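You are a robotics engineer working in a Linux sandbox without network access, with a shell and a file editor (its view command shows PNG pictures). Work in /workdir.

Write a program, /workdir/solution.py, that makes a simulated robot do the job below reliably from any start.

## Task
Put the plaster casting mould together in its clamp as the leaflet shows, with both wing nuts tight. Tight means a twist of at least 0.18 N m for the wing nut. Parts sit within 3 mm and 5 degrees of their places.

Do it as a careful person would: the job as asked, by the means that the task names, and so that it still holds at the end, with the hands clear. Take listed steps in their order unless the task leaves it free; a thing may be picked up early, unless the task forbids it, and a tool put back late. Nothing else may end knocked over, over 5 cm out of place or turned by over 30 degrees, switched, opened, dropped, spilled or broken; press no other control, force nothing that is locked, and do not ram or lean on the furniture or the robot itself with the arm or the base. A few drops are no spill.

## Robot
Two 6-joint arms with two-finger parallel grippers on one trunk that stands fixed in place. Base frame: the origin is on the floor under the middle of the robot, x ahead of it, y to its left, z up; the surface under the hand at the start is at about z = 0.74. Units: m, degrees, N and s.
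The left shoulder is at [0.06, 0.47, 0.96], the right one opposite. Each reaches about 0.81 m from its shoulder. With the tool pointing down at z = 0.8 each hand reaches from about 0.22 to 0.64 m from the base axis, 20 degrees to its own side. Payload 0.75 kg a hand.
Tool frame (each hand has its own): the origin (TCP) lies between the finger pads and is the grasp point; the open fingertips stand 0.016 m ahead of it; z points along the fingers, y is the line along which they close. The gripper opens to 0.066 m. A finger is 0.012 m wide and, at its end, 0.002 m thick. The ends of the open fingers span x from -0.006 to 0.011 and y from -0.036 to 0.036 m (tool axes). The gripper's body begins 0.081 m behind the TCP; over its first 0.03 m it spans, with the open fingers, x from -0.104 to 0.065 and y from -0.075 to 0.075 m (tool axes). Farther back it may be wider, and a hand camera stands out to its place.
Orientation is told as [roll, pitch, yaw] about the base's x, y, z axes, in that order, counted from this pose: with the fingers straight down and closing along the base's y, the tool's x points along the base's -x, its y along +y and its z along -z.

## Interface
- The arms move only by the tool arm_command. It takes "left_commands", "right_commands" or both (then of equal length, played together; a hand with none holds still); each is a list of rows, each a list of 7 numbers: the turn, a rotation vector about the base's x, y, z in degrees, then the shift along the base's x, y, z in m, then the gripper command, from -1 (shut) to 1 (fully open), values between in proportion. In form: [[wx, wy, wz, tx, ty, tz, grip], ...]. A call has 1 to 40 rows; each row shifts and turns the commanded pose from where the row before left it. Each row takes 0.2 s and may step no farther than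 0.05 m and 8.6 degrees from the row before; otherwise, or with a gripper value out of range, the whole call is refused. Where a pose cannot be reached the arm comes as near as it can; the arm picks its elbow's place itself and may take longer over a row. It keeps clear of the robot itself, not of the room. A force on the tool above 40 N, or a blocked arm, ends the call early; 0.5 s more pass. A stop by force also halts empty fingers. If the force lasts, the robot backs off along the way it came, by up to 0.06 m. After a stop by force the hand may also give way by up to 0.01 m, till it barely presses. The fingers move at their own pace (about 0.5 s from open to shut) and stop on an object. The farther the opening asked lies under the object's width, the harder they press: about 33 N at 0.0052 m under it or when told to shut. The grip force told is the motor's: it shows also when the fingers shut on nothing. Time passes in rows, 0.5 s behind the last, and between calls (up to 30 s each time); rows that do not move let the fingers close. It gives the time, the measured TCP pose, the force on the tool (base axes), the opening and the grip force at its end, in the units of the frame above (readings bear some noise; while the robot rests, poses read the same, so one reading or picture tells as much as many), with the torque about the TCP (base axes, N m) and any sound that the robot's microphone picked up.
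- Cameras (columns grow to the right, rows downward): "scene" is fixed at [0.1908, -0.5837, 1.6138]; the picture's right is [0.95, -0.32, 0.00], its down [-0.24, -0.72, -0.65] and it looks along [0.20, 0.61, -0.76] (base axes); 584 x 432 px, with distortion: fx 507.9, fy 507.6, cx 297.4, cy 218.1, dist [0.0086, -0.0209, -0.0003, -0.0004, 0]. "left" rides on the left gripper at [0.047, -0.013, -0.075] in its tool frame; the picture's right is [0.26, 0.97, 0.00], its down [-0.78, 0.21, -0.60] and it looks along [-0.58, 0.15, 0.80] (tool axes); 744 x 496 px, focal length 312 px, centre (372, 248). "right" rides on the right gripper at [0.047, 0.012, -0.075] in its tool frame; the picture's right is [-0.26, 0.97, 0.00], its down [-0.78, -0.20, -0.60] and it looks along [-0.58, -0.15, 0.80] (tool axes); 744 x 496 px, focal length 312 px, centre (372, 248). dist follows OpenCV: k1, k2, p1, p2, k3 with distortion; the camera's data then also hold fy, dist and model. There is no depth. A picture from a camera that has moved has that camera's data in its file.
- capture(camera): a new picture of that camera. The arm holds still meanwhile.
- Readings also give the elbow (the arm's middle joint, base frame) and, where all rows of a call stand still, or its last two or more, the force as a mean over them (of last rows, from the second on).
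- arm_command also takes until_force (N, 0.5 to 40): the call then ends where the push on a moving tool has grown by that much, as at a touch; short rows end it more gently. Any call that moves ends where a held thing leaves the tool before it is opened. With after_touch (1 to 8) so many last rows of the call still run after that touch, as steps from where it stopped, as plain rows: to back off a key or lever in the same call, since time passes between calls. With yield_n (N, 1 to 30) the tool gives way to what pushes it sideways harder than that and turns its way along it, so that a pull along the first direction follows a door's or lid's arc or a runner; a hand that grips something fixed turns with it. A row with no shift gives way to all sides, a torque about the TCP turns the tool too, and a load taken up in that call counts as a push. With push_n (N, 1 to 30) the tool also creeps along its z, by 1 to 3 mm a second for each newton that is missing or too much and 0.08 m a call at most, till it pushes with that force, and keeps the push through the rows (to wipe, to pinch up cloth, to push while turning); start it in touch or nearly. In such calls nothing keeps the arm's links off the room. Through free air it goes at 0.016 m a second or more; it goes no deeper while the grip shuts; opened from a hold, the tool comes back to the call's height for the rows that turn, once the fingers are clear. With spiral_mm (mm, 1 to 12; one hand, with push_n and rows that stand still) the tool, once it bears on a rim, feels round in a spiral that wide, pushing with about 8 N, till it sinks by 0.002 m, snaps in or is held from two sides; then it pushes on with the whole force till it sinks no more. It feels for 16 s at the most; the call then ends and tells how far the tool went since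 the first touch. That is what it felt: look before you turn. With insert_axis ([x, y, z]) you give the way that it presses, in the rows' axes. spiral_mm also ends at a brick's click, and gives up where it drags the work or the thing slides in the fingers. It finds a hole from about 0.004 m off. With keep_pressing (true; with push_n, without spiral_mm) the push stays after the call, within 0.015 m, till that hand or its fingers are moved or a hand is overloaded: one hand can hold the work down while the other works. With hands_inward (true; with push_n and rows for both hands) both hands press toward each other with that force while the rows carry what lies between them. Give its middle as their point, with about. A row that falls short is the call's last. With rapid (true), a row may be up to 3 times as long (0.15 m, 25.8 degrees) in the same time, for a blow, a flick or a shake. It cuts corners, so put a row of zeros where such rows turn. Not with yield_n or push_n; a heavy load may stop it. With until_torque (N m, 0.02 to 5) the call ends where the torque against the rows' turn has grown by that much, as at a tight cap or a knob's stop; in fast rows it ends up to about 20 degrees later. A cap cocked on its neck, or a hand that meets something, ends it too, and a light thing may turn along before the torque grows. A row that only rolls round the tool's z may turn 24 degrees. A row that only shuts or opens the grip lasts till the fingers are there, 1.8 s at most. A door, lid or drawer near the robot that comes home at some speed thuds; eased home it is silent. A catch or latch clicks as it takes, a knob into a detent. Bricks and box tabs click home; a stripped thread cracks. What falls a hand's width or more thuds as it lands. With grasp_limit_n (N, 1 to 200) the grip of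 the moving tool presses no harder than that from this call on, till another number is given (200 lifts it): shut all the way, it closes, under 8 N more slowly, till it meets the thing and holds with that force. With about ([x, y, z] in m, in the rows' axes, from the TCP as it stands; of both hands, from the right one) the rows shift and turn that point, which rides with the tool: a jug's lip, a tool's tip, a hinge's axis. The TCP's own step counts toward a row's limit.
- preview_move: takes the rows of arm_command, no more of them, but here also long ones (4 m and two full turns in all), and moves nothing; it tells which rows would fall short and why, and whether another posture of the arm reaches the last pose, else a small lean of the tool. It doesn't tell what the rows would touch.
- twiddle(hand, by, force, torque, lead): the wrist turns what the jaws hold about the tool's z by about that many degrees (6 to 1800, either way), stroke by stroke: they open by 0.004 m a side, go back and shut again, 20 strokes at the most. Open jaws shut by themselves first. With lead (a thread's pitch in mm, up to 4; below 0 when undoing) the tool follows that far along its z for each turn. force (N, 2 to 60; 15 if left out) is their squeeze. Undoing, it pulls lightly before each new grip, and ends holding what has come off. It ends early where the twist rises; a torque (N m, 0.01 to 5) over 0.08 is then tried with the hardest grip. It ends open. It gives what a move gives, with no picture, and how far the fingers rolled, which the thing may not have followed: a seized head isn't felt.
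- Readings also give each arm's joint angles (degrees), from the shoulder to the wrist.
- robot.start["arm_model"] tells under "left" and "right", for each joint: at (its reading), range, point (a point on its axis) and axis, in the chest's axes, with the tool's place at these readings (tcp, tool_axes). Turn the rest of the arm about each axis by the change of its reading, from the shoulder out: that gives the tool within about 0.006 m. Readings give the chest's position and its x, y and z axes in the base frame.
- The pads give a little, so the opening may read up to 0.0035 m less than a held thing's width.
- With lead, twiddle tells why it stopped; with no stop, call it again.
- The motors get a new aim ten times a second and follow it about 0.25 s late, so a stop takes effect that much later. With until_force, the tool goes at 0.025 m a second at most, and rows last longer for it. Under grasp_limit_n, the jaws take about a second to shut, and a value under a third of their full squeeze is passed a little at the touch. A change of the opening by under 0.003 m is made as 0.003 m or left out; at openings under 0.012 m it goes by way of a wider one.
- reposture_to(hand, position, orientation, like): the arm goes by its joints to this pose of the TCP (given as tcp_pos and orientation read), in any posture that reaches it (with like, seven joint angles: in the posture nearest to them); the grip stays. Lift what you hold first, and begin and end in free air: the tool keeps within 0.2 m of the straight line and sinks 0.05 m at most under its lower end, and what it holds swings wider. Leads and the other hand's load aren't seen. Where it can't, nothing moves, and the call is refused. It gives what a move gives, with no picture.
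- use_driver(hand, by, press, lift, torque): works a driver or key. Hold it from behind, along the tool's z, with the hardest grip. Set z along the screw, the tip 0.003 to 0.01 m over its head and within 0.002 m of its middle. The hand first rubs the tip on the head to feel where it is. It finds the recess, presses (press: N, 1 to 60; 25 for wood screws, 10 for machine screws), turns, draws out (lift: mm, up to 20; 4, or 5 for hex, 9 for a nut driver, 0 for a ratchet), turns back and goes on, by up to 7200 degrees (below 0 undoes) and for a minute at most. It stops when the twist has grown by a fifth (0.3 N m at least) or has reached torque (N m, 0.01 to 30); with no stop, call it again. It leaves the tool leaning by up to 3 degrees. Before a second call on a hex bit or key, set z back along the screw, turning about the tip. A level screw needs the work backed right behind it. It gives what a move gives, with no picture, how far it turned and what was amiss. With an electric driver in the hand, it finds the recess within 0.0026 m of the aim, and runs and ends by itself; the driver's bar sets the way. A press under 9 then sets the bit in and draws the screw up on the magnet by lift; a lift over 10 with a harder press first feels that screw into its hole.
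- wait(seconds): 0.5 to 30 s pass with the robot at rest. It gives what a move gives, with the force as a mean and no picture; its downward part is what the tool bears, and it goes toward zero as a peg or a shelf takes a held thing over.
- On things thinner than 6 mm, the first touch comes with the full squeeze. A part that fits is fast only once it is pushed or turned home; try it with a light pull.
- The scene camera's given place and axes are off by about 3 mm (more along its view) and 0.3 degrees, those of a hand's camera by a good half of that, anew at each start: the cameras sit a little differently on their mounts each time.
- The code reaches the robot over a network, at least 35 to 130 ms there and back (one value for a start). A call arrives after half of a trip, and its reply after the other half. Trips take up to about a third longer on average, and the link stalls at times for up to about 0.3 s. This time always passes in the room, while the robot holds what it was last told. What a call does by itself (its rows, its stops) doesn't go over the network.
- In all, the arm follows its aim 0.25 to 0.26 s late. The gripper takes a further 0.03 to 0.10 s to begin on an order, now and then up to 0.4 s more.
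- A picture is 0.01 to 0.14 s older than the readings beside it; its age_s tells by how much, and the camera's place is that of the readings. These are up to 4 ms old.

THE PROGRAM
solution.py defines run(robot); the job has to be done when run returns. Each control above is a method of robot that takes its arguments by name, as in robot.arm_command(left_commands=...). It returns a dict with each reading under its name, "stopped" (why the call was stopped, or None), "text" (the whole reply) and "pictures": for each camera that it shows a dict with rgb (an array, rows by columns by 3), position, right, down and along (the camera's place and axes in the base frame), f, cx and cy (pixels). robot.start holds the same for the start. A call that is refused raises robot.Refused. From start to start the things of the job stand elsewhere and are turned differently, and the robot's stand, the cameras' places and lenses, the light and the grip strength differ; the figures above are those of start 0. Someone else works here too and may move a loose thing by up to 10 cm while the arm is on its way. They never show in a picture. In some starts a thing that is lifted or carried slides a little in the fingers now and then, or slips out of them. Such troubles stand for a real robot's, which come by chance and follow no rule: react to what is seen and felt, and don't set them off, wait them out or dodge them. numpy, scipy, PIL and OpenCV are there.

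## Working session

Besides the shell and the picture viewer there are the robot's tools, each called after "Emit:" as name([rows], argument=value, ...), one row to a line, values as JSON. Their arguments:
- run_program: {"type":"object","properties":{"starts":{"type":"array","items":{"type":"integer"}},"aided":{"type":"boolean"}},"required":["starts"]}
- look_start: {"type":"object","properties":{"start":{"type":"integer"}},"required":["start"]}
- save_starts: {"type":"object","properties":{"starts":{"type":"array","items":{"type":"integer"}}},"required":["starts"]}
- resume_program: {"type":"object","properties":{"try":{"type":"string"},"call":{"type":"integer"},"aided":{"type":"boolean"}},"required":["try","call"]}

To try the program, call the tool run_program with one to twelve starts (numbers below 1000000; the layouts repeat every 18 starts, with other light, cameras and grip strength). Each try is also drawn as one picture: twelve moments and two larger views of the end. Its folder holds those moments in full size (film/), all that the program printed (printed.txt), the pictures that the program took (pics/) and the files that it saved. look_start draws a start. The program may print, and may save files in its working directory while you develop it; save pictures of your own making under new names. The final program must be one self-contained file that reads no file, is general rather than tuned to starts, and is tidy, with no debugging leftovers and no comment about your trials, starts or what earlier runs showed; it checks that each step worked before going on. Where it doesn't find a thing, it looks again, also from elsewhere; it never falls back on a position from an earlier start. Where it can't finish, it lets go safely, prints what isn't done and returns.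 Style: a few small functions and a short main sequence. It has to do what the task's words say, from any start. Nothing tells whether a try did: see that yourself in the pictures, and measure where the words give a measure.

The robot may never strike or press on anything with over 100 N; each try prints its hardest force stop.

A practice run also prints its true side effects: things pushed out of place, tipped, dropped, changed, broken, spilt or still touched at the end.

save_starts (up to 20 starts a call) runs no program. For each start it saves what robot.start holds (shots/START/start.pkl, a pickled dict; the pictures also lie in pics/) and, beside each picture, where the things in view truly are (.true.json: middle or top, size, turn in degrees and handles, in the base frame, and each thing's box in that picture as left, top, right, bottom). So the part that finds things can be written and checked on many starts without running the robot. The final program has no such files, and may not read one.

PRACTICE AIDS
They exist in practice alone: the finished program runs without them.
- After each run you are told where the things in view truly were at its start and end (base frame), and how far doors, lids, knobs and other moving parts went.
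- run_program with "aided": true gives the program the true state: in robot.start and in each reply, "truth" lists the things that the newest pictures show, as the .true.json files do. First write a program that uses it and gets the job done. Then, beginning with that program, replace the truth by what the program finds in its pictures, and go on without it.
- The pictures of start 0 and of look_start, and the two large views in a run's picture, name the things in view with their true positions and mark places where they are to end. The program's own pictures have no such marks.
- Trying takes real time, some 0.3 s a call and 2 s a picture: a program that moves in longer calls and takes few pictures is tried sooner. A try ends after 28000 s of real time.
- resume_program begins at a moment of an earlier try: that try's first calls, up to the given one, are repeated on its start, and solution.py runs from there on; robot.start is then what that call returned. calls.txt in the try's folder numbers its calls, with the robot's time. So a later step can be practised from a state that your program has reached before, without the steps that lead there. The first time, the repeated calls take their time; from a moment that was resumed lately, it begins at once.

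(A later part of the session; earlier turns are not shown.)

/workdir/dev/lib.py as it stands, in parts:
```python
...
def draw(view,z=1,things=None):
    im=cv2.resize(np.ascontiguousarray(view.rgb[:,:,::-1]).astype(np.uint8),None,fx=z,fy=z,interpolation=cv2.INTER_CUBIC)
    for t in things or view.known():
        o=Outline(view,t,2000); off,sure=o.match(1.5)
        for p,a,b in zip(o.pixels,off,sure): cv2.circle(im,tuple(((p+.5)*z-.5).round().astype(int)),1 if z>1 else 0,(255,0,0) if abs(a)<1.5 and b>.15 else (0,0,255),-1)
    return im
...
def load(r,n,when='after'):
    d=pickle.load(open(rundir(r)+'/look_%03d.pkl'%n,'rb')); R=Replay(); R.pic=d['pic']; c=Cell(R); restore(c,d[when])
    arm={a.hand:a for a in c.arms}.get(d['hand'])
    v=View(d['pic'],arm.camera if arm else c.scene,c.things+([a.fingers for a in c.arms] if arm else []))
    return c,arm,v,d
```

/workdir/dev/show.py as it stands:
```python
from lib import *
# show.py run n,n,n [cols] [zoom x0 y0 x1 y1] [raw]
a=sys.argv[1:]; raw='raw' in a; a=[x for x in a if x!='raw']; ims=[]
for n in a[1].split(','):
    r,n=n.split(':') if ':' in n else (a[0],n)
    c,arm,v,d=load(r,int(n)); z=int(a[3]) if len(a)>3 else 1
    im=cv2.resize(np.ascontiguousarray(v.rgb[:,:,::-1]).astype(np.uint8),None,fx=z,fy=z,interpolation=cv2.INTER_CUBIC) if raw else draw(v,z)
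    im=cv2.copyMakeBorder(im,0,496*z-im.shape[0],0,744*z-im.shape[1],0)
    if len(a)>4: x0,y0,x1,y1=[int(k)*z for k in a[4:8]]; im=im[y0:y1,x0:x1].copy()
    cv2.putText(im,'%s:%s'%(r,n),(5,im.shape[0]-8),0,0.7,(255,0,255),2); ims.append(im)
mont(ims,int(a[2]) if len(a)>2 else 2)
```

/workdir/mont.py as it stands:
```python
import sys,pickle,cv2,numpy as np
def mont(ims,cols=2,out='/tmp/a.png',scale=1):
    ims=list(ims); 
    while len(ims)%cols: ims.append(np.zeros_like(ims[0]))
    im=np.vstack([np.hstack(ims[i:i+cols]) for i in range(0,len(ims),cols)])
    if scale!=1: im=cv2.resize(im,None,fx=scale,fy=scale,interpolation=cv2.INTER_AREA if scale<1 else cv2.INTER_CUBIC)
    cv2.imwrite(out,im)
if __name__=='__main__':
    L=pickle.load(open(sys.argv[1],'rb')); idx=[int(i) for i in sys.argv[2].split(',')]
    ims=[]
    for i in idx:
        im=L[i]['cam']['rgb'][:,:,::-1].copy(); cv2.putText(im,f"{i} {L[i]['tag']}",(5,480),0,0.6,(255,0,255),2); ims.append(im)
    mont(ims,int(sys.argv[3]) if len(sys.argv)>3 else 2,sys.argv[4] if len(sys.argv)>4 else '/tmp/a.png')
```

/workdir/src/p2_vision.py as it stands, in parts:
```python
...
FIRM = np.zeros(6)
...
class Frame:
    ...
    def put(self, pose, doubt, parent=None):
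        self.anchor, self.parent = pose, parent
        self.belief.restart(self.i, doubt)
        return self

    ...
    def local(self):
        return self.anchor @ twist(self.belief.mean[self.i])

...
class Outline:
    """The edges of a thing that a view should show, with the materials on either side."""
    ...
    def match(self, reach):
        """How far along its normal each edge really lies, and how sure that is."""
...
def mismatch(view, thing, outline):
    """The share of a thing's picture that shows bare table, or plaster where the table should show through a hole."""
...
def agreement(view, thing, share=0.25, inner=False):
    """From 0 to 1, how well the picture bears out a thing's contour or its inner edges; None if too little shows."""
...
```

View /workdir/runs/033_start43/film.png

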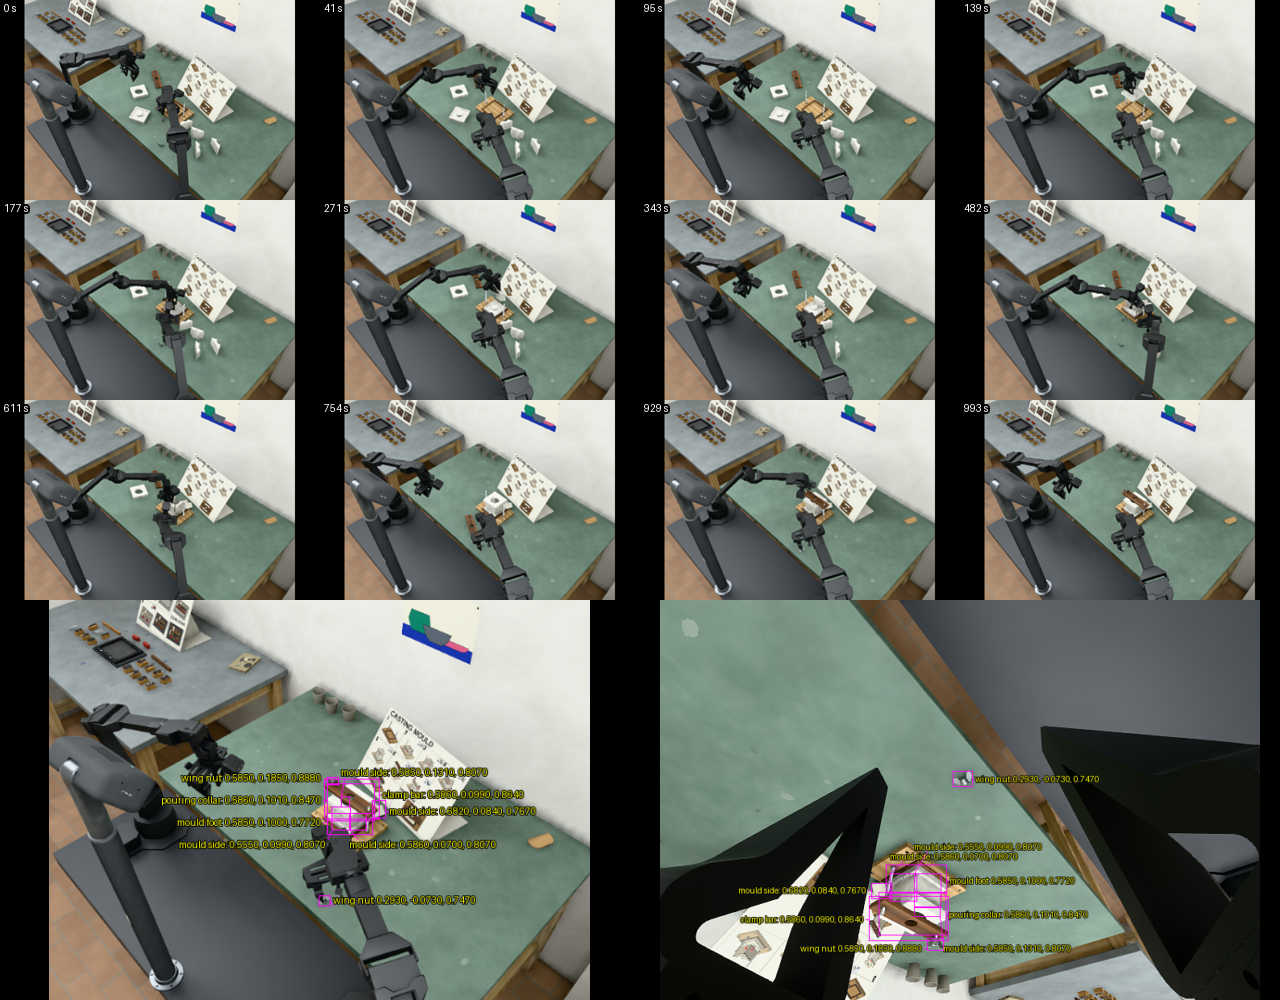

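```bash
cd /workdir/dev; awk '/^\[(13[0-9]|1[4-9][0-9]|2[0-5][0-9]) /' ../runs/033_start43/printed.txt | grep -v settle | cut -c1-210
```

```text
[131 349s] look 46 left le81 si100 si99 si99 nu83 jump [-0.3 -0.7  1.1  0.1 -0.2 -0. ] 0.7s
[133 351s] look 47 left le81 si86 si100 si99 nu84 jump [-1.  -0.7 -0.6 -0.1  0.1  0.1] 0.6s
[139 357s] look 48 left le81 si89 si98 si97 nu83 jump [-0.8 -0.1 -0.7 -0.  -0.   0. ] 0.7s
[139 357s]   held w 16.0 sc 0.9833819270133972 [ 22.8 -35.3  69.1  -1.1  20.1   1.1] err [-2.6 -2.   0.5]
[139 357s] PICK side left t-20 s0 l0 w16 w 16.0 in hand [-0.3  0.1  1.  -0.9  0.1  1.2] score 0.98
[139 357s] PLACE side left side [ 0.  0. 14.  0.  0.  0.] cost 0.0
[143 372s] look 49 left cl84 le81 fo72 ba90 si64 si69 jump [ 1.2 -0.7  0.7 -0.   0.1  0.2] 0.9s
[144 372s] look 50 right cl86 le81 fo80 co87 si62 si64 jump [-0.4  0.7 -0.8 -0.   0.1 -0.2] 1.1s
[144 372s]   held w 16.0 sc 0.7983300387859344 [ 25.2 -33.9  79.    1.2  23.8  -0.5] off [ 4.1 12.5 14.2] rot [-2.9  3.3  1.4] err [  3.8  -3.2 -10.9]
[147 380s] look 51 left cl85 le81 fo70 ba97 si77 si88 jump [ 0.1 -0.3 -0.  -0.   0.2 -0. ] 0.7s
[148 380s] look 52 right cl89 le81 fo93 co89 ba80 si70 si55 jump [ 0.4  0.1  0.7 -0.1 -0.   0. ] 1.0s
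[148 380s]   held w 16.0 sc 0.7135885059833527 [ 25.2 -34.   78.9   1.3  23.7  -0.4] off [ 0.5  7.4 14.4] rot [ 0.3 -0.3  0. ] err [  4.2  -2.3 -11.6]
[151 388s] look 53 left cl86 le81 fo68 ba97 si11 si95 jump [ 0.5 -0.6 -0.3 -0.   0.   0. ] 0.8s
[152 388s] look 54 right cl88 le81 fo92 co88 ba80 si83 si21 jump [-0.3 -0.   0.4  0.   0.   0. ] 1.0s
[152 388s]   held w 16.0 sc 0.5840639844536781 [ 25.4 -33.9  79.1   1.3  23.9  -0.5] off [-1.7 -0.5  3.8] rot [0.1 0.3 0.2] err [  3.5  -2.2 -11.2]
[154 393s] look 55 left cl87 le81 fo78 ba94 si14 si98 jump [ 0.  -0.4 -0.1 -0.  -0.   0. ] 0.8s
[155 393s] look 56 right cl84 le81 fo93 co89 ba82 si20 si48 jump [-0.1 -0.   0.2 -0.  -0.  -0. ] 1.1s
[155 393s]   held w 16.0 sc 0.6523164510726929 [ 28.5 -33.1  78.    0.7  26.5   0.9] off [ 3.3 -0.3  3.3] rot [ 0.4  1.8 -1. ] err [  4.6  -2.2 -10.7]
[157 397s] look 57 left cl87 le81 fo71 ba95 si33 si89 jump [-0.1 -0.1 -0.3 -0.   0.1 -0. ] 0.8s
[158 397s] look 58 right cl89 le81 fo89 co89 ba80 si12 si28 jump [-0.1 -0.2  0.1 -0.  -0.  -0. ] 0.9s
[158 397s]   held w 16.0 sc 0.6001106202602386 [ 29.5 -32.   78.2  -0.2  27.5   0.7] off [-0.2  3.  -5.6] rot [0.7 1.2 0.2] err [  4.6  -2.1 -10.6]
[161 401s] look 59 left cl89 le81 fo84 ba95 si14 si90 jump [ 0.1 -0.3  0.1  0.  -0.   0. ] 0.7s
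[162 401s] look 60 right cl90 le81 fo92 co90 ba79 si14 si66 jump [-0.2 -0.2  0.2  0.  -0.   0. ] 1.0s
[162 401s]   held w 16.0 sc 0.6605606079101562 [ 28.9 -32.5  78.4   0.   27.   -0.1] off [-4.9  9.7 10.1] rot [1.6 4.  0.3] err [  3.4  -1.8 -11. ]
[165 404s] look 61 left cl86 le81 fo82 ba97 si7 si95 jump [ 0.1 -0.6 -0.5 -0.   0.1  0. ] 0.8s
[166 404s] look 62 right cl90 le81 fo93 co90 ba80 si15 si73 jump [-0.  -0.1  0.1  0.  -0.  -0. ] 1.0s
[166 404s]   held w 16.0 sc 0.726624608039856 [ 28.8 -32.6  78.5   0.1  26.9   0. ] off [-0.6  4.7 14.4] rot [-0.  -0.2 -0.2] err [  4.1  -1.8 -10.6]
[169 409s] look 63 left cl87 le81 fo78 ba95 si16 si100 jump [ 0.1 -0.4  0.2 -0.   0.1 -0. ] 0.8s
[170 409s] look 64 right cl90 le81 fo93 co91 ba76 si17 si40 jump [-0.  -0.1  0.1  0.1 -0.1  0. ] 1.1s
[170 409s]   held w 16.0 sc 0.9133025705814362 [ 27.7 -33.1  75.6  -0.7  25.2   0.7] off [0.1 1.3 3.4] rot [ 1.2 -1.6 -0.6] err [ 2.7 -3.2 -7.6]
[172 415s] look 65 left cl85 le81 fo83 ba96 si21 si94 jump [ 0.1  0.2 -0.3 -0.  -0.   0.1] 0.8s
[173 415s] look 66 right cl86 le81 fo90 co86 ba79 si19 si33 jump [ 0.  -0.2  0.1  0.  -0.  -0. ] 1.1s
[173 415s]   held w 16.0 sc 0.6362854689359665 [ 29.3 -32.4  75.1  -1.1  26.5   1.3] off [ 1.3  0.2 -5.5] rot [ 0.8  1.2 -0.3] err [ 3.1 -2.9 -7.6]
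[176 419s] look 67 left cl89 le81 fo84 ba96 si6 si97 jump [-0.2 -0.5 -0.2 -0.   0.1 -0. ] 0.8s
[177 419s] look 68 right cl85 le81 fo94 co87 ba79 si13 si75 jump [-0.2 -0.2  0.1  0.  -0.   0. ] 1.0s
[177 419s]   held w 16.0 sc 0.7485026717185974 [ 28.7 -33.   75.1  -0.8  26.    0.9] off [-3.1 10.3  7. ] rot [2.2 0.5 0.1] err [ 2.2 -3.1 -7. ]
[181 424s] look 69 left cl83 le81 fo82 ba97 si9 si91 jump [ 0.3 -0.6  0.1 -0.  -0.1 -0. ] 0.8s
[182 424s] look 70 right cl83 le81 fo94 co81 ba79 si18 si51 jump [-0.2 -0.   0.2  0.   0.  -0. ] 1.0s
[182 424s]   held w 16.0 sc 0.8149939477443695 [ 30.6 -30.4  85.3   0.9  29.9  -1.5] off [2.  7.2 7.4] rot [-2.3  3.8  1.8] err [  7.3   0.7 -17.8]
[187 435s] look 71 left cl85 le81 fo80 ba98 si11 si100 jump [ 0.  -0.4  0.1 -0.   0.   0. ] 0.8s
[188 435s] look 72 right cl83 le81 fo93 co84 si15 si25 jump [-0.2 -0.2  0.   0.  -0.  -0. ] 1.0s
[188 435s]   held w 16.0 sc 0.7323523014783859 [ 34.7 -33.1  81.6   2.8  34.1  -4. ] off [-1.8 -4.5 10. ] rot [-3.1  3.2  2. ] err [  5.2  -0.5 -18.1]
[190 440s] look 73 left cl88 le81 fo79 ba93 si24 si100 jump [ 0.6 -0.5 -0.3  0.   0.   0.1] 0.8s
[191 440s] look 74 right cl84 le81 fo94 co86 si10 si33 jump [-0.  -0.1  0.1  0.  -0.  -0. ] 0.9s
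[191 440s]   held w 16.0 sc 0.6476584076881409 [ 34.4 -33.1  81.8   2.9  33.8  -3.8] off [-0.7  0.6 -2.5] rot [ 0.3  0.2 -0.1] err [  5.9   0.5 -17.5]
[194 446s] look 75 left cl85 le81 fo89 ba93 si13 si95 jump [ 0.1 -0.9 -0.5 -0.  -0.   0. ] 0.9s
[195 446s] look 76 right cl86 le81 fo94 co91 si13 si78 jump [-0.1 -0.  -0.   0.  -0.  -0. ] 0.9s
[195 446s] PLACED side off [ 0.4  0.5  0.  -0.   0.   0.1] score 0.78 
[195 446s] MARK placed
[195 446s] PLAN side at [524.5 -55.5  35. ] left t-35 s0 l0 w16 cost 3.6 seat margin 5 0.3s
[199 456s] look 77 left cl63 le81 fo88 si7 si87 jump [ 0.4 -0.5  1.4 -0.2 -0.2 -0. ] 0.9s
[201 458s] look 78 left cl51 le81 fo85 jump [-1.1  1.5 -1.9  0.1 -0.2 -0.3] 0.4s
[209 467s] look 79 left cl51 le81 fo81 si4 si17 jump [ 0.   0.  -0.8  0.  -0.1  0.1] 0.6s
[209 467s]   held w 17.5 sc 0.08957809505018181 [  36.1   38.8   62.7  -54.    -1.2 -171.2] err [-1.4 -4.4 -0.7]
[209 467s] PICK side left t-35 s0 l0 w16 w 17.5 in hand [ 1.   0.8  1.1 -0.6 -0.   0.7] score 0.09
[209 467s] PLACE side right side [  0.   0.  14.   0.   0. 180.] cost 0.0
[213 482s] look 80 left cl62 le81 fo48 si20 si97 jump [ 1.3 -3.3  0.6  0.2  0.2  0.2] 0.7s
[214 482s] look 81 right cl73 le81 fo82 co94 si67 si72 nu91 jump [-1.5  0.2 -2.4  0.4 -0.2 -0.1] 1.1s
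[214 482s]   held w 17.5 sc 0.6691688895225525 [ 37.4  39.3  57.3  52.    6.5 169.3] off [-5.7 -7.6 20. ] rot [ 2.8 -0.8  2.8] err [-2.1 -5.1 -0. ]
[218 486s] look 82 left cl70 le81 fo59 si54 si85 jump [ 0.  -1.   0.2 -0.3  0.2  0.2] 0.7s
[219 486s] look 83 right cl75 le81 fo88 co92 si55 si68 nu92 jump [ 0.  -0.7  0.   0.1 -0.1  0. ] 1.1s
[219 486s]   held w 17.5 sc 0.5480391979217529 [ 39.3  38.1  55.   54.3   6.6 167.9] off [-4.4 -5.  12.4] rot [0.8 1.7 0.7] err [-3.4 -6.1  0.4]
[223 495s] look 84 left cl73 le81 fo66 si48 si80 jump [ 0.8  0.  -0.6 -0.  -0.2 -0.1] 0.7s
[224 495s] look 85 right cl74 le81 fo89 co97 si81 si54 si68 nu95 jump [-0.8 -0.8 -0.5  0.1 -0.   0. ] 1.2s
[224 495s]   held w 17.5 sc 0.48540808260440826 [ 38.   37.8  55.9  52.6   5.9 168.9] off [-0.7 -0.6  4.1] rot [-0.5 -1.4 -1.5] err [-3.4 -6.3  1.1]
[226 500s] look 86 left cl74 le81 fo70 si36 si86 jump [-0.1  0.1 -0.3 -0.   0.1  0. ] 0.7s
[227 500s] look 87 right cl70 le81 fo88 co88 si51 si68 nu92 jump [-0.1 -0.3 -0.3  0.1 -0.1 -0. ] 1.1s
[227 500s]   held w 17.3 sc 0.3475600928068161 [ 37.4  37.8  56.1  52.3   5.5 169.8] off [ 0.  -1.2  5.8] rot [-0.1 -0.6 -0.6] err [-3.1 -6.5  0.8]
[230 506s] look 88 left cl75 le81 fo71 si31 si83 jump [ 0.2 -0.  -0.6 -0.1 -0.1  0.1] 0.7s
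[231 506s] look 89 right cl78 le81 fo80 co92 si67 si67 nu91 jump [-0.3 -0.8 -0.1 -0.  -0.  -0. ] 1.0s
[231 506s]   held w 17.3 sc 0.3956810534000397 [ 36.1  38.7  55.9  51.8   6.6 170.7] off [ 1.7  0.2 14.7] rot [ 0.8 -1.8 -2.3] err [-2.4 -6.2  0.7]
[234 512s] look 90 left cl69 le81 fo54 si37 si100 jump [ 0.2 -0.2 -0.1  0.  -0.   0. ] 0.6s
[235 512s] look 91 right cl76 le81 fo79 co95 si59 si66 nu91 jump [-0.2 -0.3 -0.1  0.  -0.  -0. ] 1.0s
[235 512s]   held w 17.3 sc 0.4133165702223778 [ 37.1  38.3  55.9  52.1   6.2 169.8] off [-0.3 -6.6 14. ] rot [-0.9  0.6  0.8] err [-2.8 -5.9  1. ]
[239 520s] look 92 left cl73 le81 fo64 si30 si86 jump [ 0.2 -0.2 -0.7  0.2  0.2  0. ] 0.6s
[240 520s] look 93 right cl74 le81 fo88 co95 si63 si70 nu91 jump [-0.3 -0.4 -0.1  0.  -0.   0. ] 1.0s
[240 520s]   held w 17.3 sc 0.4237655997276306 [ 38.9  38.2  55.4  53.6   6.2 168.9] off [-1.  -0.8  5.2] rot [-0.2  0.5  0.1] err [-2.5 -6.2  1.2]
[242 526s] look 94 left cl74 le81 fo65 si31 si83 jump [ 0.1 -0.1 -0.3 -0.  -0.   0.1] 0.7s
[243 526s] look 95 right cl75 le81 fo88 co94 si48 si64 nu92 jump [-0.  -0.  -0.1  0.1 -0.   0. ] 1.0s
[243 526s]   held w 17.3 sc 0.3324849307537079 [ 38.9  38.2  55.3  53.6   6.1 168.9] off [ 0.2 -0.5  2.9] rot [-0.3 -0.  -0.5] err [-1.6 -6.7  0.9]
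[245 529s] look 96 left cl75 le81 fo69 si50 si84 jump [ 0.  -0.3 -0.6 -0.  -0.   0.1] 0.6s
[246 529s] look 97 right cl72 le81 fo88 co93 si82 si54 si65 nu92 jump [ 0.  -0.1 -0.1  0.  -0.   0. ] 1.1s
[246 529s]   held w 17.3 sc 0.49916253983974457 [ 41.1  39.   54.8  56.1   6.8 166.7] off [-0.4 -0.1  2. ] rot [0.1 1.5 1.4] err [-1.1 -6.  -0. ]
[249 534s] look 98 left cl74 le81 fo90 ba93 si18 si77 si97 jump [ 0.3 -0.2 -1.1 -0.  -0.1  0.2] 1.2s
[250 534s] look 99 right cl72 le81 fo86 co91 si28 si80 si62 nu94 jump [-0.1 -0.2  0.1  0.  -0.   0. ] 1.3s
[250 534s] PLACED side off [ 0.  -0.4  0.   0.   0.   0.2] score 0.68 
[250 534s] MARK placed
[250 534s] PLAN side at [ 430.8 -247.6   35. ] right t5 s0 l0 w16 cost 3.6 SPOT margin 5 1.5s
[254 549s] look 100 right cl62 le81 si98 jump [-0.5 -2.   1.3 -0.2  0.1  0. ] 1.0s
[256 552s] look 101 right cl65 le81 si100 jump [-0.2 -0.1 -1.4  0.2  0.1  0. ] 0.5s
```

```bash
cd /workdir/dev; python show.py 33.43 49,50,51,52,53,54 2
```

```text
(no output)
```

View /tmp/a.png

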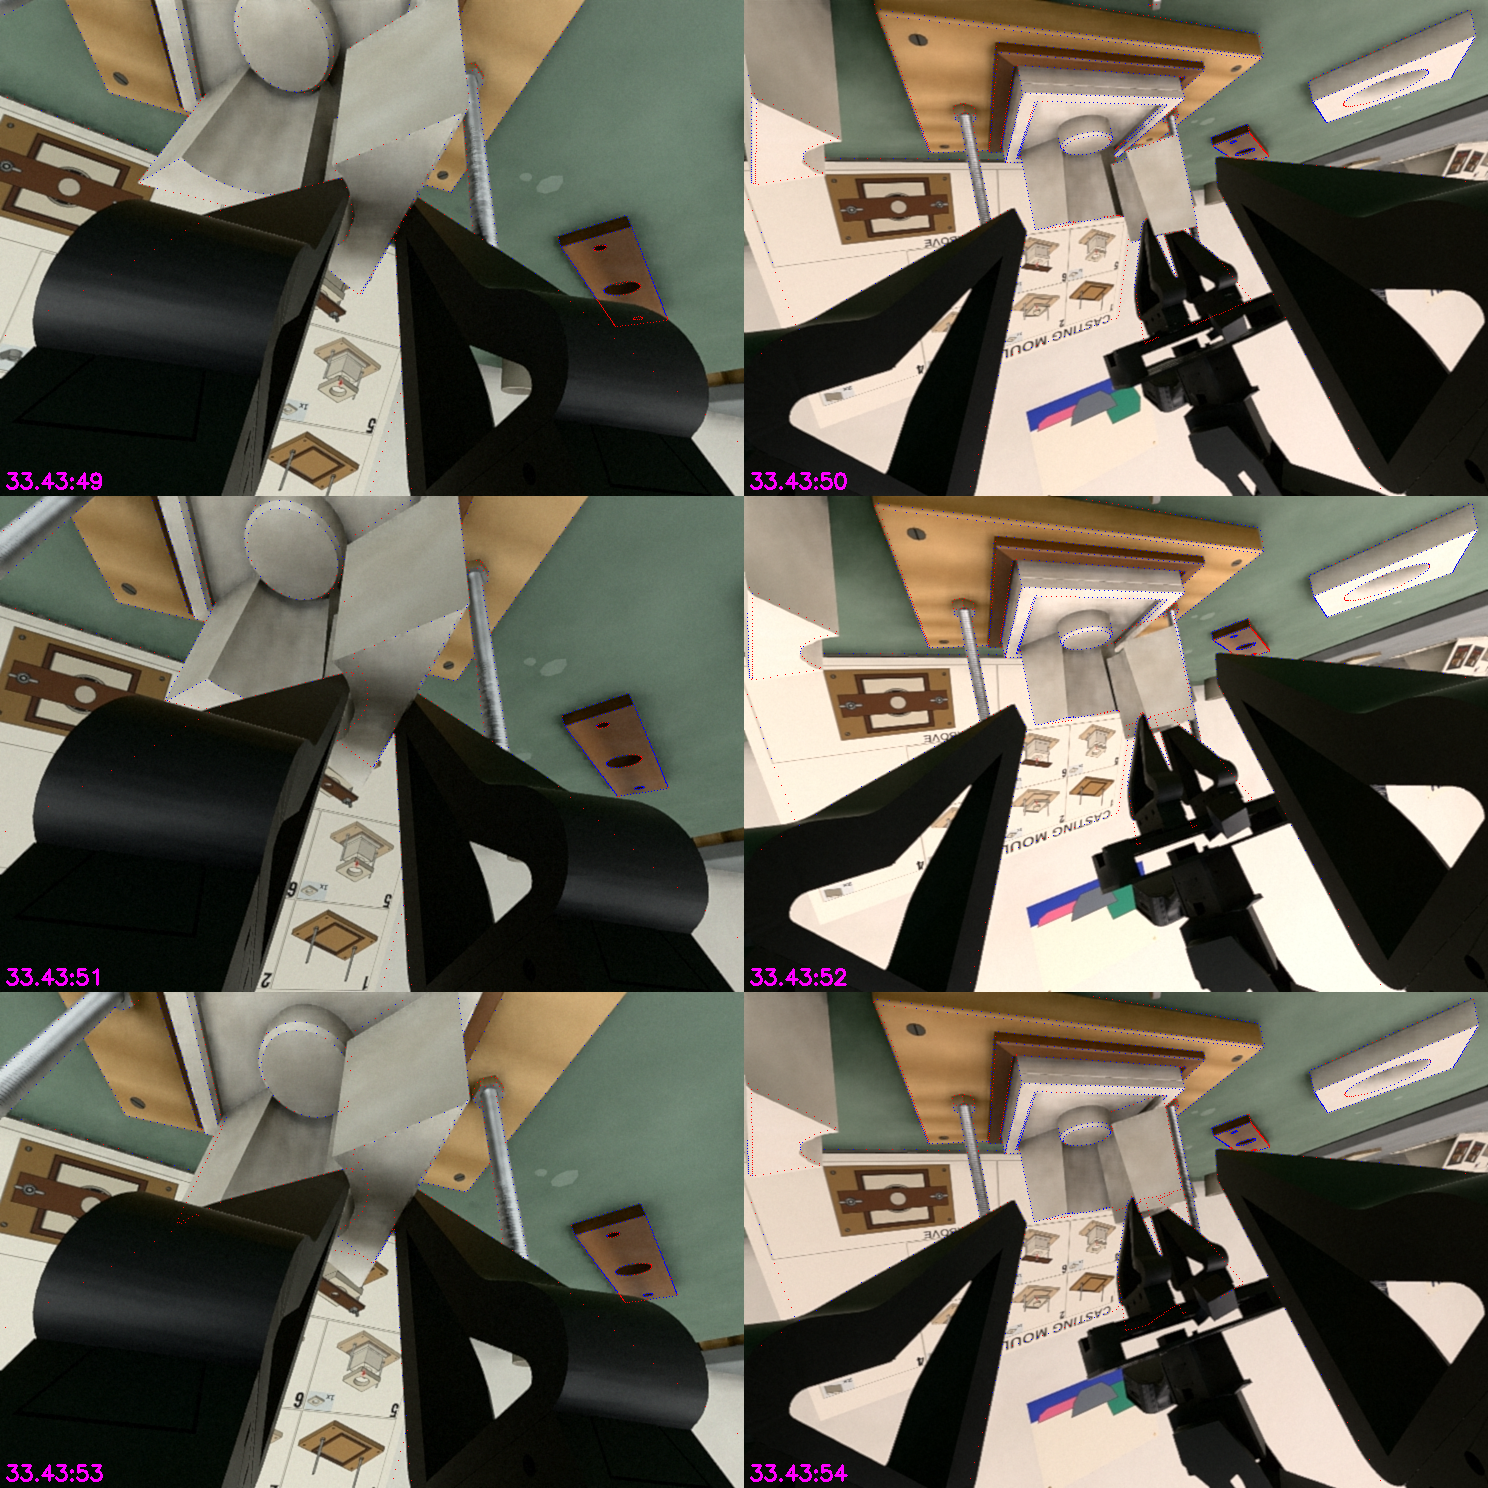

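```bash
cd /workdir/dev; awk '/^\[(18[0-9]|19[0-9]|2[0-1][0-9]) /' ../runs/033_start36/printed.txt | cut -c1-210; echo; awk '/^\[(13[0-9]|1[4-9][0-9]|20[0-9]) / || /Trying/' ../runs/033_start52/printed.txt | grep -v settle| cut -c1-190
```

```text
[180 360s] look 67 left cl95 le79 fo91 si86 si80 nu77 jump [ 0.4 -0.4 -0.2  0.   0.   0. ] 0.9s
[180 360s] PLACED side off [ 0.1 -0.8  0.   0.   0.   0.3] score 0.86 
[180 360s] MARK placed
[180 360s] PLAN side at [613.1  76.3  35. ] left t-20 s0 l-20 w16 cost 11.4 SPOT margin 5 2.7s
[184 377s] look 68 left cl95 le79 si91 jump [-0.8 -0.9 -1.1  0.1 -0.  -0. ] 0.6s
[185 379s]   settle 1 calls miss [ 1.1 -1.6  0.9] max 2.0 q [ 39.  58.  44. -13.  52.  74.]
[186 379s] look 69 left le79 si95 jump [ 0.9 -0.1  0.6  0.   0.  -0. ] 0.4s
[188 381s]   settle 2 calls miss [-1.   0.7  0.7] max 1.4 q [ 39.  63.  37. -13.  52.  73.]
[191 384s] look 70 left le79 si8 jump [ 0.1  0.7 -0.3  0.   0.1 -0. ] 0.4s
[191 384s]   held w 15.6 sc 0.8664580612323721 [  26.5   57.8   63.7  -28.7  -34.5 -170.5] err [ -7.9   5.7 -13.3]
[191 384s] PICK side left t-20 s0 l-20 w16 w 15.6 in hand [11.4  1.5 13.5 -2.7 -0.9  0.9] score 0.87
[191 384s] PLACE side spot [350.1 -50.    0.    0.    0.   90. ] cost 3.0
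[195 399s] look 71 left cl76 le79 si6 jump [-0.6 -0.4 -0.   0.2 -0.1 -0.1] 0.4s
[195 399s]   held w 15.6 sc 0.05947280482551086 [  26.5   57.8   63.7  -28.7  -34.5 -170.5] off [ 0.5  0.7 14.9] rot [0.  0.1 0. ] err [  3.6   4.7 -12.1]
[196 403s]   settle 1 calls miss [-0.6  0.  -0.2] max 0.8 q [ 54.  55.  50.  30.  74. -40.]
[197 403s] look 72 left cl71 le79 si7 jump [ 0.  -0.2 -0.7  0.1 -0.1 -0.2] 0.4s
[197 403s]   held w 15.6 sc 0.7938363057847763 [  31.5   60.4   74.1  -25.4  -39.1 -169.9] off [-2.   1.6 -3.7] rot [-1.8 -2.8  1.2] err [  0.3   6.7 -24.8]
[199 407s]   settle 2 calls miss [0.6 0.1 1.3] max 1.0 q [ 53.  61.  37.  30.  84. -37.]
[203 412s] look 73 left cl81 le79 fo87 si?0 si61 jump [ 0.5 -2.   0.8  0.1 -0.1 -0.2] 2.4s
[203 412s] PLACED side off [ 1.3 -1.4  0.   0.   0.   0.9] score -1.00 
[203 412s] MARK placed
[205 420s] look 74 scene cl75 le79 fo80 co96 ba88 si?0 si100 si88 si91 nu?0 nu?4  6.9s
[207 430s] look 75 right cl92 le79 fo98 ba94 si?0 si95 nu93 nu? jump [ 0.4 -0.2 -1.1  0.1 -0.   0. ] 4.1s
[210 443s] look 76 left le79 si? nu? jump [-0.2  0.6 -0.4 -0.2  0.1  0. ] 1.6s
[213 455s] look 77 right cl95 le79 fo81 ba80 si?0 si77 si98 nu? jump [ 1.2 -1.4  0.7 -0.2  0.1  0.1] 2.4s
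[215 460s] look 78 right cl85 le79 fo90 ba94 si?0 nu92 nu? jump [ 0.4  0.4 -0.8 -0.1  0.  -0.2] 6.0s
[218 475s] look 79 left le79 si? nu? jump [-0.3  0.3  0.4 -0.   0.1 -0.2] 0.7s

[133 342s] look 55 right cl82 le81 fo65 si100 si98 nu92 jump [-1.6 -1.6  0.3 -0.1  0.3  0.1] 1.1s
[136 345s] look 56 right cl82 le81 fo81 si100 si96 nu93 jump [-2.3 -1.2 -1.   0.1  0.1  0.1] 0.7s
[141 352s] STOPPED stopped in row 4 (right hand): the held thing left the tool; the commanded pose is now the measured one
Trying again, since the side has slipped out of the hand.
[144 357s] look 57 scene cl70 le81 fo87 co?14 ba83 si91 si97 si72 si?9 nu?26 nu?0  6.8s
[144 357s] PLAN side at [ 486.4 -182.9   35. ] right t5 s0 l0 w16 cost 3.0 SPOT margin 5 2.7s
[147 371s] look 58 right cl91 le81 fo73 co? si100 si97 nu? nu92 jump [-2.5 -0.5 -0.3  0.1  0.2  0. ] 1.0s
[150 374s] look 59 right cl83 le81 fo84 co? si100 nu? nu94 jump [-2.5 -1.6 -1.   0.   0.1 -0. ] 0.8s
[156 381s] look 60 right cl80 le81 fo77 co? si90 si100 nu? nu92 jump [-2.  -1.3 -0.3 -0.   0.   0.1] 0.7s
[156 381s]   held w 16.3 sc 0.8985006213188171 [ -2.9  36.1  68.5  -8.9  -0.7 178.8] err [ 2.4  1.7 -0.4]
[156 381s] PICK side right t5 s0 l0 w16 w 16.3 in hand [-1.4 -0.4 -1.1  0.5 -0.7 -0.9] score 0.90
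[156 381s] PLACE side spot [289.9   0.    0.   -0.   -0.  -90. ] cost 2.7
[159 386s] look 61 right cl93 le81 co? si74 nu? nu89 jump [-2.5 -0.2 -1.3  0.2  0.1  0.1] 0.5s
[159 386s]   held w 15.6 sc 0.7433209113578033 [ -2.6  35.3  72.6  -9.   -3.  178.6] off [ 2.5 -4.1 10.8] rot [-0.2 -1.2  0.1] err [-0.2  0.1  1.8]
[161 388s] look 62 right cl90 le81 co? si82 nu? nu90 jump [-1.9 -0.6 -0.4  0.1  0.1  0.1] 0.4s
[161 388s]   held w 15.6 sc 0.823634147644043 [ -3.1  34.5  73.2  -9.5  -3.9 178.5] off [0.3 0.4 7.3] rot [ 0.2 -0.6 -0.1] err [-0.1  0.3  1.2]
[166 394s] look 63 right cl98 le81 co? si97 nu? nu91 jump [-1.3 -0.2 -0.2  0.1 -0.   0.2] 0.7s
[166 394s] PLACED side off [-1.3  2.8  0.  -0.   0.   0.1] score 0.97 
[166 394s] MARK placed
[166 394s] PLAN side at [322.8   1.4  35. ] left t5 s0 l0 w16 cost 0.2 seat margin 5 0.3s
[170 405s] look 64 left cl80 le81 co? si100 si95 nu82 nu83 jump [ 0.1  0.4  0.7 -0.2 -0.3 -0. ] 0.8s
[173 408s] look 65 left le81 co? si100 si97 nu59 nu86 jump [-1.2  1.2  0.4 -0.   0.1 -0.1] 0.6s
[179 414s] look 66 left le81 co? si30 si92 nu77 nu87 jump [-0.5  1.1  0.  -0.1  0.   0. ] 0.6s
[179 414s]   held w 17.3 sc 0.7205805159957974 [ -3.3 -37.3  83.4   0.   -5.5   1. ] err [-1.7  3.3  1.9]
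[179 414s] PICK side left t5 s0 l0 w16 w 17.3 in hand [-2.1 -0.3 14.2 -0.  -0.5  1. ] score 0.72
[179 414s] PLACE side left side [ 0.  0. 14.  0.  0.  0.] cost 0.0
[180 419s] STOPPED stopped in row 1 (left hand): the held thing left the tool; the commanded pose is now the measured one
Trying again, since the side has slipped out of the hand.
[183 424s] look 67 scene cl76 le81 fo86 co?19 ba88 si91 si97 si92 si?0 nu?27 nu?0  21.7s
[183 424s] PLAN side at [ 728.4 -144.1   35. ] right t-55 s0 l0 w16 cost 9.4 SPOT margin 5 3.2s
[186 456s] look 68 right le81 co? si? nu? nu? jump [-0.4 -1.   1.   0.1  0.1  0.1] 0.2s
[188 457s] look 69 right le81 co? si? nu? nu? jump [-0.4 -1.2  0.9  0.1  0.1  0.1] 0.2s
[193 462s] look 70 right le81 co? si36 si? nu? nu? jump [-0.1 -1.1  0.3  0.1 -0.   0.1] 0.2s
[193 462s]   held w 18.0 sc 0.661539614200592 [ 52.2 -36.5  49.3  -2.   57.9   1.3] off [ 243.4 -329.1  -16.4] rot [0.9 3.3 8.2] err [ 6.6  3.2 -1.5]
[193 462s] PICK side right t-55 s0 l0 w16 w 18.0 in hand [-2.  -2.2  2.3 -1.1  2.9  2. ] score 0.66
[193 462s] PLACE side spot [346.1 165.    0.    0.    0.  120. ] cost 4.1
[197 477s] look 71 right le81 co96 ba58 si56 si? nu? nu? jump [-2.4 -0.4 -1.  -0.2  0.   0.2] 0.5s
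[197 477s]   held w 17.9 sc 0.5576813220977783 [ 52.4 -35.3  49.5  -3.2  57.9   1.1] off [ 1.  -0.8 12.5] rot [-1.   1.3  0.6] err [-0.2  7.9 -0.5]
[201 482s] look 72 right le81 co99 ba56 si63 si? nu? nu? jump [-2.1 -0.7 -0.6  0.   0.1  0.2] 0.5s
[201 482s]   held w 17.9 sc 0.6307216882705688 [ 53.  -35.   49.1  -3.5  58.3   0.8] off [ 1.   0.  11.4] rot [-0.2  0.1  0.5] err [0.1 7.2 0.4]
[207 489s] look 73 right cl94 le81 fo91 co97 ba59 si? nu? nu? jump [-0.8 -0.3 -1.2  0.1  0.2  0.4] 0.7s
[207 489s] PLACED side off [ 2.5 -0.8  0.   0.   0.   0.2] score -1.00 
[207 489s] MARK placed
[207 489s] PLAN side at [319.5 152.5  35. ] left t15 s0 l0 w16 cost 1.7 seat margin 5 0.2s
```

```bash
cd /workdir/dev; python show.py 33.36 69,70,71,72,73,74 2; cat e14.py
```

```text
def run(robot):
    c=start_cell(robot,'/workdir/runs/027_start22/mark_161.pkl',161)
    for a in c.arms:
        a.read(robot.start); a.command=a.linkage.q; a.in_step=False
    a=c.arms[1]
    th=min([t for t in c.things if t.kind=='side'],key=lambda t:norm(t.middle()[:2]-[364,-143]))
    P=th.pose()
    A,B=np.array([0,22.5,8.]),np.array([0,37,73.])
    y=unit(B-A); z=np.array([0,y[2],-y[1]])
    def frame(s):
        G=np.eye(4); G[:3,1]=s*y; G[:3,2]=z; G[:3,0]=np.cross(s*y,z); G[:3,3]=(A+B)/2
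        return G@shift(*-TIP)
    heel=shift(0,44.8,0)
    def part(P,yaw,theta):
        m=shift(*carry(P,th.shape.centre))
        return m@turn('z',yaw)@inv(m)@P@heel@turn('x',theta)@inv(heel)
    def cost(s,yaw):
        Ts=np.array([part(P,y,0)@frame(s) for y in np.linspace(0,yaw,8)]+[part(P,yaw,t)@frame(s) for t in range(5,76,5)])
        q=a.aim(Ts)
        return strain(a,Ts,Ts).max()+abs(yaw)/60+np.abs(np.diff(q[8:],axis=0)).max()/10
    best=sorted((float(cost(s,y)),s,y) for s in (1,-1) for y in range(-180,181,10))
    say(best[:6]); _,s,Y=best[0]; G=frame(s)
    say([a.aim(part(P,*k)@G).round() for k in ((0,0),(Y,0),(Y,40),(Y,75))])
    a.opening=66
    c.travel(a,P@G@shift(z=-45))
    for back in (20,2):
        c.look(a); P=th.pose()
        a.settle(P@G@shift(z=-back),FINGERTIPS,1.5)
    c.look(a)
    a.slide(shift(z=-10)@a.tool.pose())
    say('pressed',a.reply['right_contact_force'],untwist(inv(P@G)@a.tool.pose()))
    a.opening=0.
    a.send(a.rows(a.command,1)*8,grasp_limit_n=4)
    say('w',a.width,a.reply['right_grasp_force'],a.reply['right_contact_force'])
    c.look(a); say(truth_of('side'))
    T0=a.tool.pose(); G2=inv(P)@T0
    sag=a.command-a.linkage.q
    for k,way in enumerate([[(y,0) for y in np.linspace(0,Y,10)[1:]],[(Y,t) for t in range(5,26,5)],[(Y,t) for t in range(30,51,5)],[(Y,t) for t in range(55,76,5)]]):
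        rows=[]
        for w in way: rows+=a.rows(a.aim(shift(z=-10)@part(P,*w)@G2),0.8)
        a.send(rows)
        c.look(a); say(k,truth_of('side'),a.reply['right_contact_force'],'w',a.width,untwist(inv(part(P,*w)@G2)@a.tool.pose()))
    a.send(a.rows(a.aim(a.tool.pose()),0.3))
    a.grip(66)
    a.slide(a.tool.pose()@shift(z=-40)); c.look(a); say(truth_of('side'))
    mark('end')
```

View /tmp/a.png

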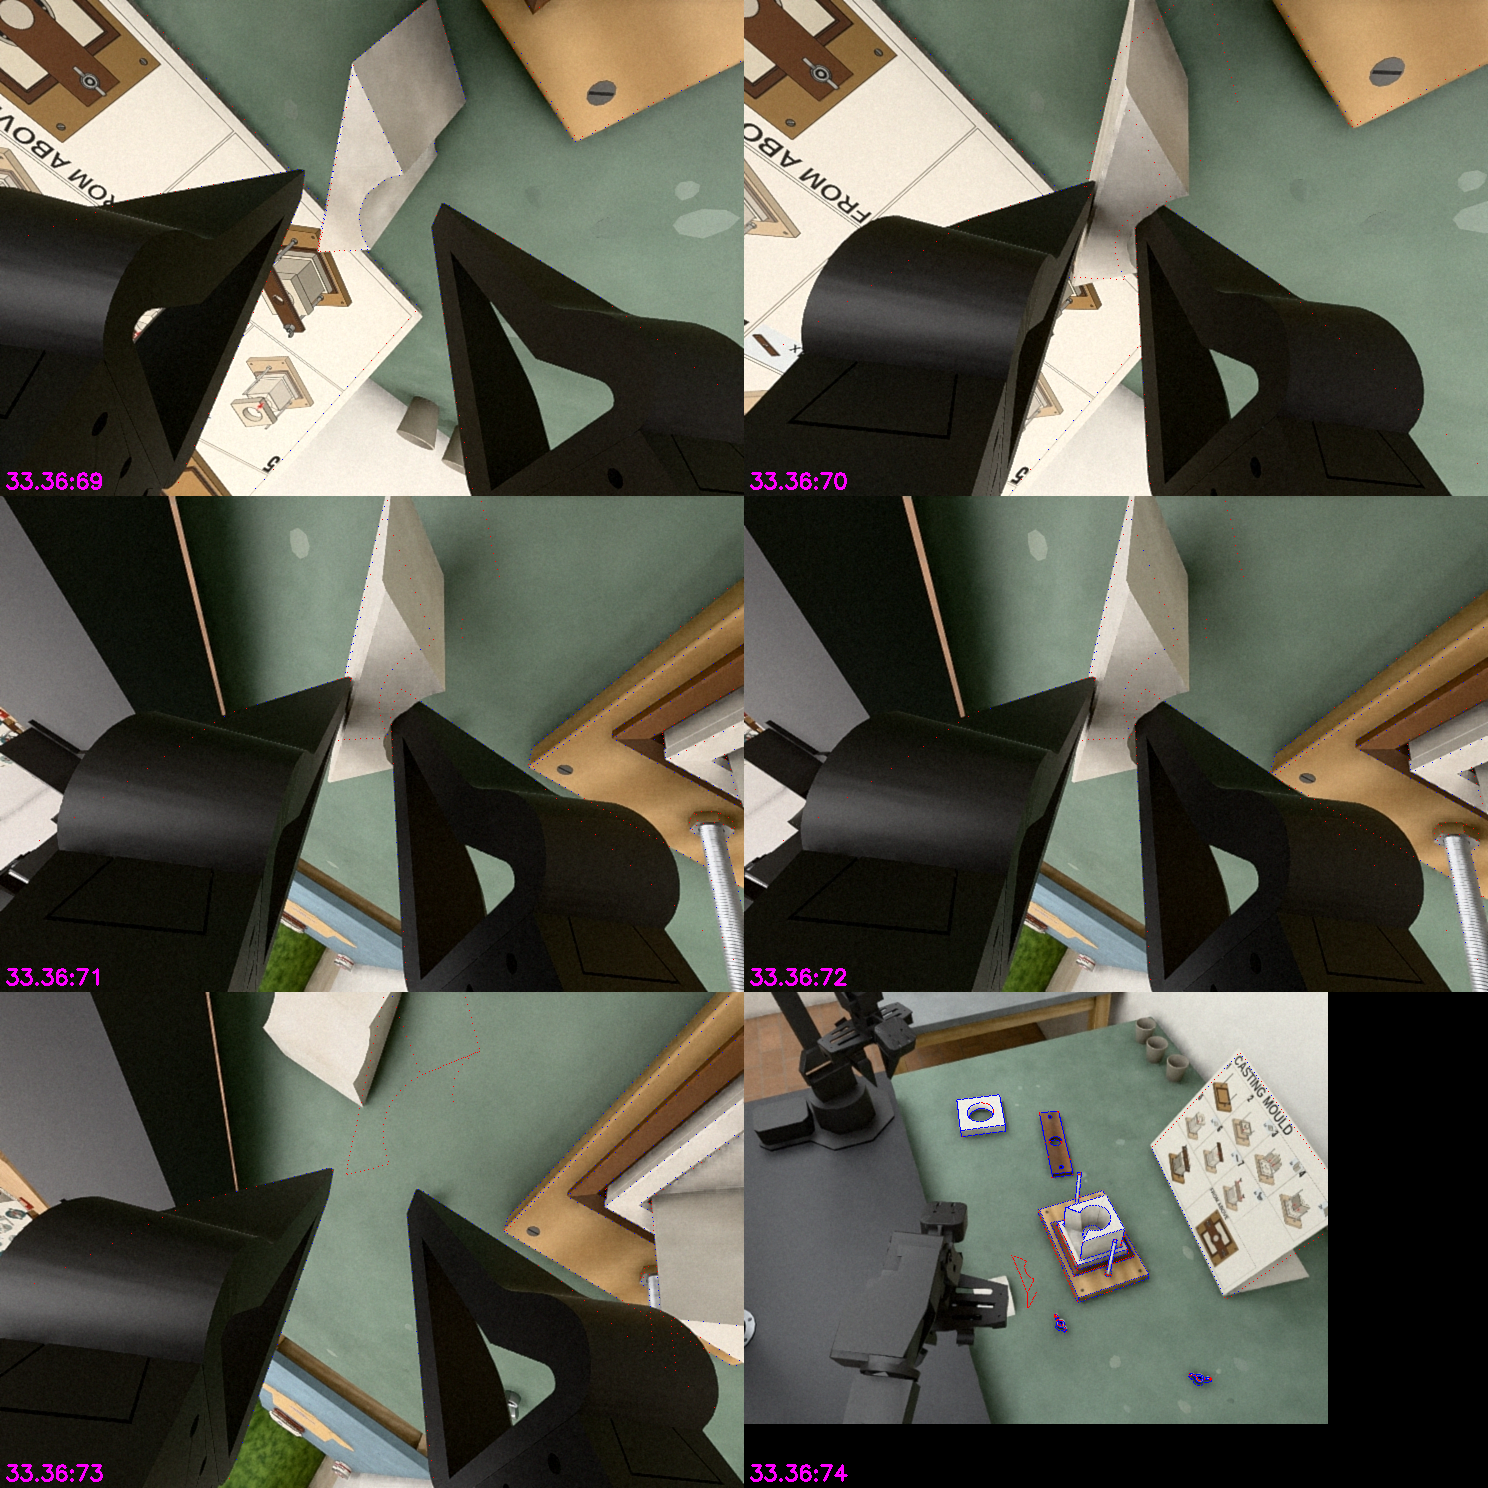

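```bash
cd /workdir/dev; cat > t18.py <<'E'
from lib import *
ims=[]
for r,n,m in (('33.36',70,71),('33.43',49,51),('33.43',50,51)):
    c,arm,v,d=load(r,n); c2,_,_,_=load(r,m,'before')
    a=[x for x in c.arms if x.load][0]; th=a.load; T2=[x for x in c2.arms if x.load][0].load.local()
    for T in (th.local(),T2):
        th.put(T,FIRM,th.parent); o=Outline(v,th); off,sure=o.match(1.5)
        print(r,n,agreement(v,th),len(o.points),o.contour.sum(),mismatch(v,th,o),np.unique(o.sides.T,axis=0,return_counts=True))
        im=draw(v,2,[th])
        for p in o.pixels[o.contour]: cv2.circle(im,tuple((p*2).astype(int)),4,(0,255,255),1)
        ims.append(im[0:700,400:1100] if n!=50 else im[100:800,500:1200])
mont(ims,2)
E
python t18.py; head -c 900 ../shots/0/pics/000_scene.true.json
```

```text
33.36 70 0.01174957768359508 98 53 0.29255954574488996 (array([[0, 1],
       [1, 0],
       [1, 1],
       [1, 6],
       [6, 1]]), array([47,  1, 45,  3,  2]))
33.36 70 0.8664580612323721 87 39 0.042040548118983535 (array([[0, 1],
       [1, 1]]), array([39, 48]))
33.43 49 0.6946701407432556 147 51 0.0 (array([[0, 1],
       [1, 1],
       [1, 2],
       [1, 3],
       [1, 4],
       [1, 6],
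       [2, 1],
       [4, 1],
       [6, 1]]), array([ 6, 96,  9,  3,  5,  2, 12,  2, 12]))
33.43 49 1.0 127 42 0.0 (array([[0, 1],
       [1, 1],
       [1, 2],
       [1, 3],
       [1, 4],
       [2, 1],
       [4, 1]]), array([ 8, 85,  9,  2,  5, 16,  2]))
33.43 50 0.6396084427833557 56 36 0.003681763511742173 (array([[0, 1],
       [1, 0],
       [1, 1],
       [1, 4],
       [1, 6],
       [1, 7],
       [2, 1],
       [4, 1],
       [7, 1]]), array([ 8, 16,  5,  2,  4, 12,  4,  2,  3]))
33.43 50 0.5949259400367737 60 29 0.008581405899430688 (array([[1, 0],
       [1, 1],
       [1, 2],
       [1, 4],
       [1, 6],
       [1, 7],
       [2, 1],
       [4, 1],
       [7, 1]]), array([15, 12,  1,  3,  3, 12,  5,  2,  7]))
{"time_s": 0.0, "things": [{"name": "mould foot", "centre": [0.335, 0.266, 0.754], "size": [0.112, 0.112, 0.029], "yaw": 130.0, "tilt": 0, "foot_top_z": [0.74, 0.769], "box": [211, 162, 242, 198]}, {"name": "mould side", "centre": [0.441, -0.287, 0.775], "size": [0.09, 0.029, 0.07], "yaw": 176.0, "tilt": 0, "foot_top_z": [0.74, 0.81], "box": [357, 354, 411, 395]}, {"name": "mould side", "centre": [0.316, -0.048, 0.775], "size": [0.09, 0.029, 0.07], "yaw": -31.0, "tilt": 0, "foot_top_z": [0.74, 0.81], "box": [250, 269, 297, 303]}, {"name": "mould side", "centre": [0.613, 0.074, 0.775], "size": [0.09, 0.029, 0.07], "yaw": 25.0, "tilt": 0, "foot_top_z": [0.74, 0.81], "box": [376, 186, 408, 228]}, {"name": "mould side", "centre": [0.619, -0.157, 0.775], "size": [0.09, 0.029, 0.07], "yaw": -78.0, "tilt": 0, "foot_top_z": [0.74, 0.81], "box": [418, 263, 456, 316]}, {"name": "pouring collar", "
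```

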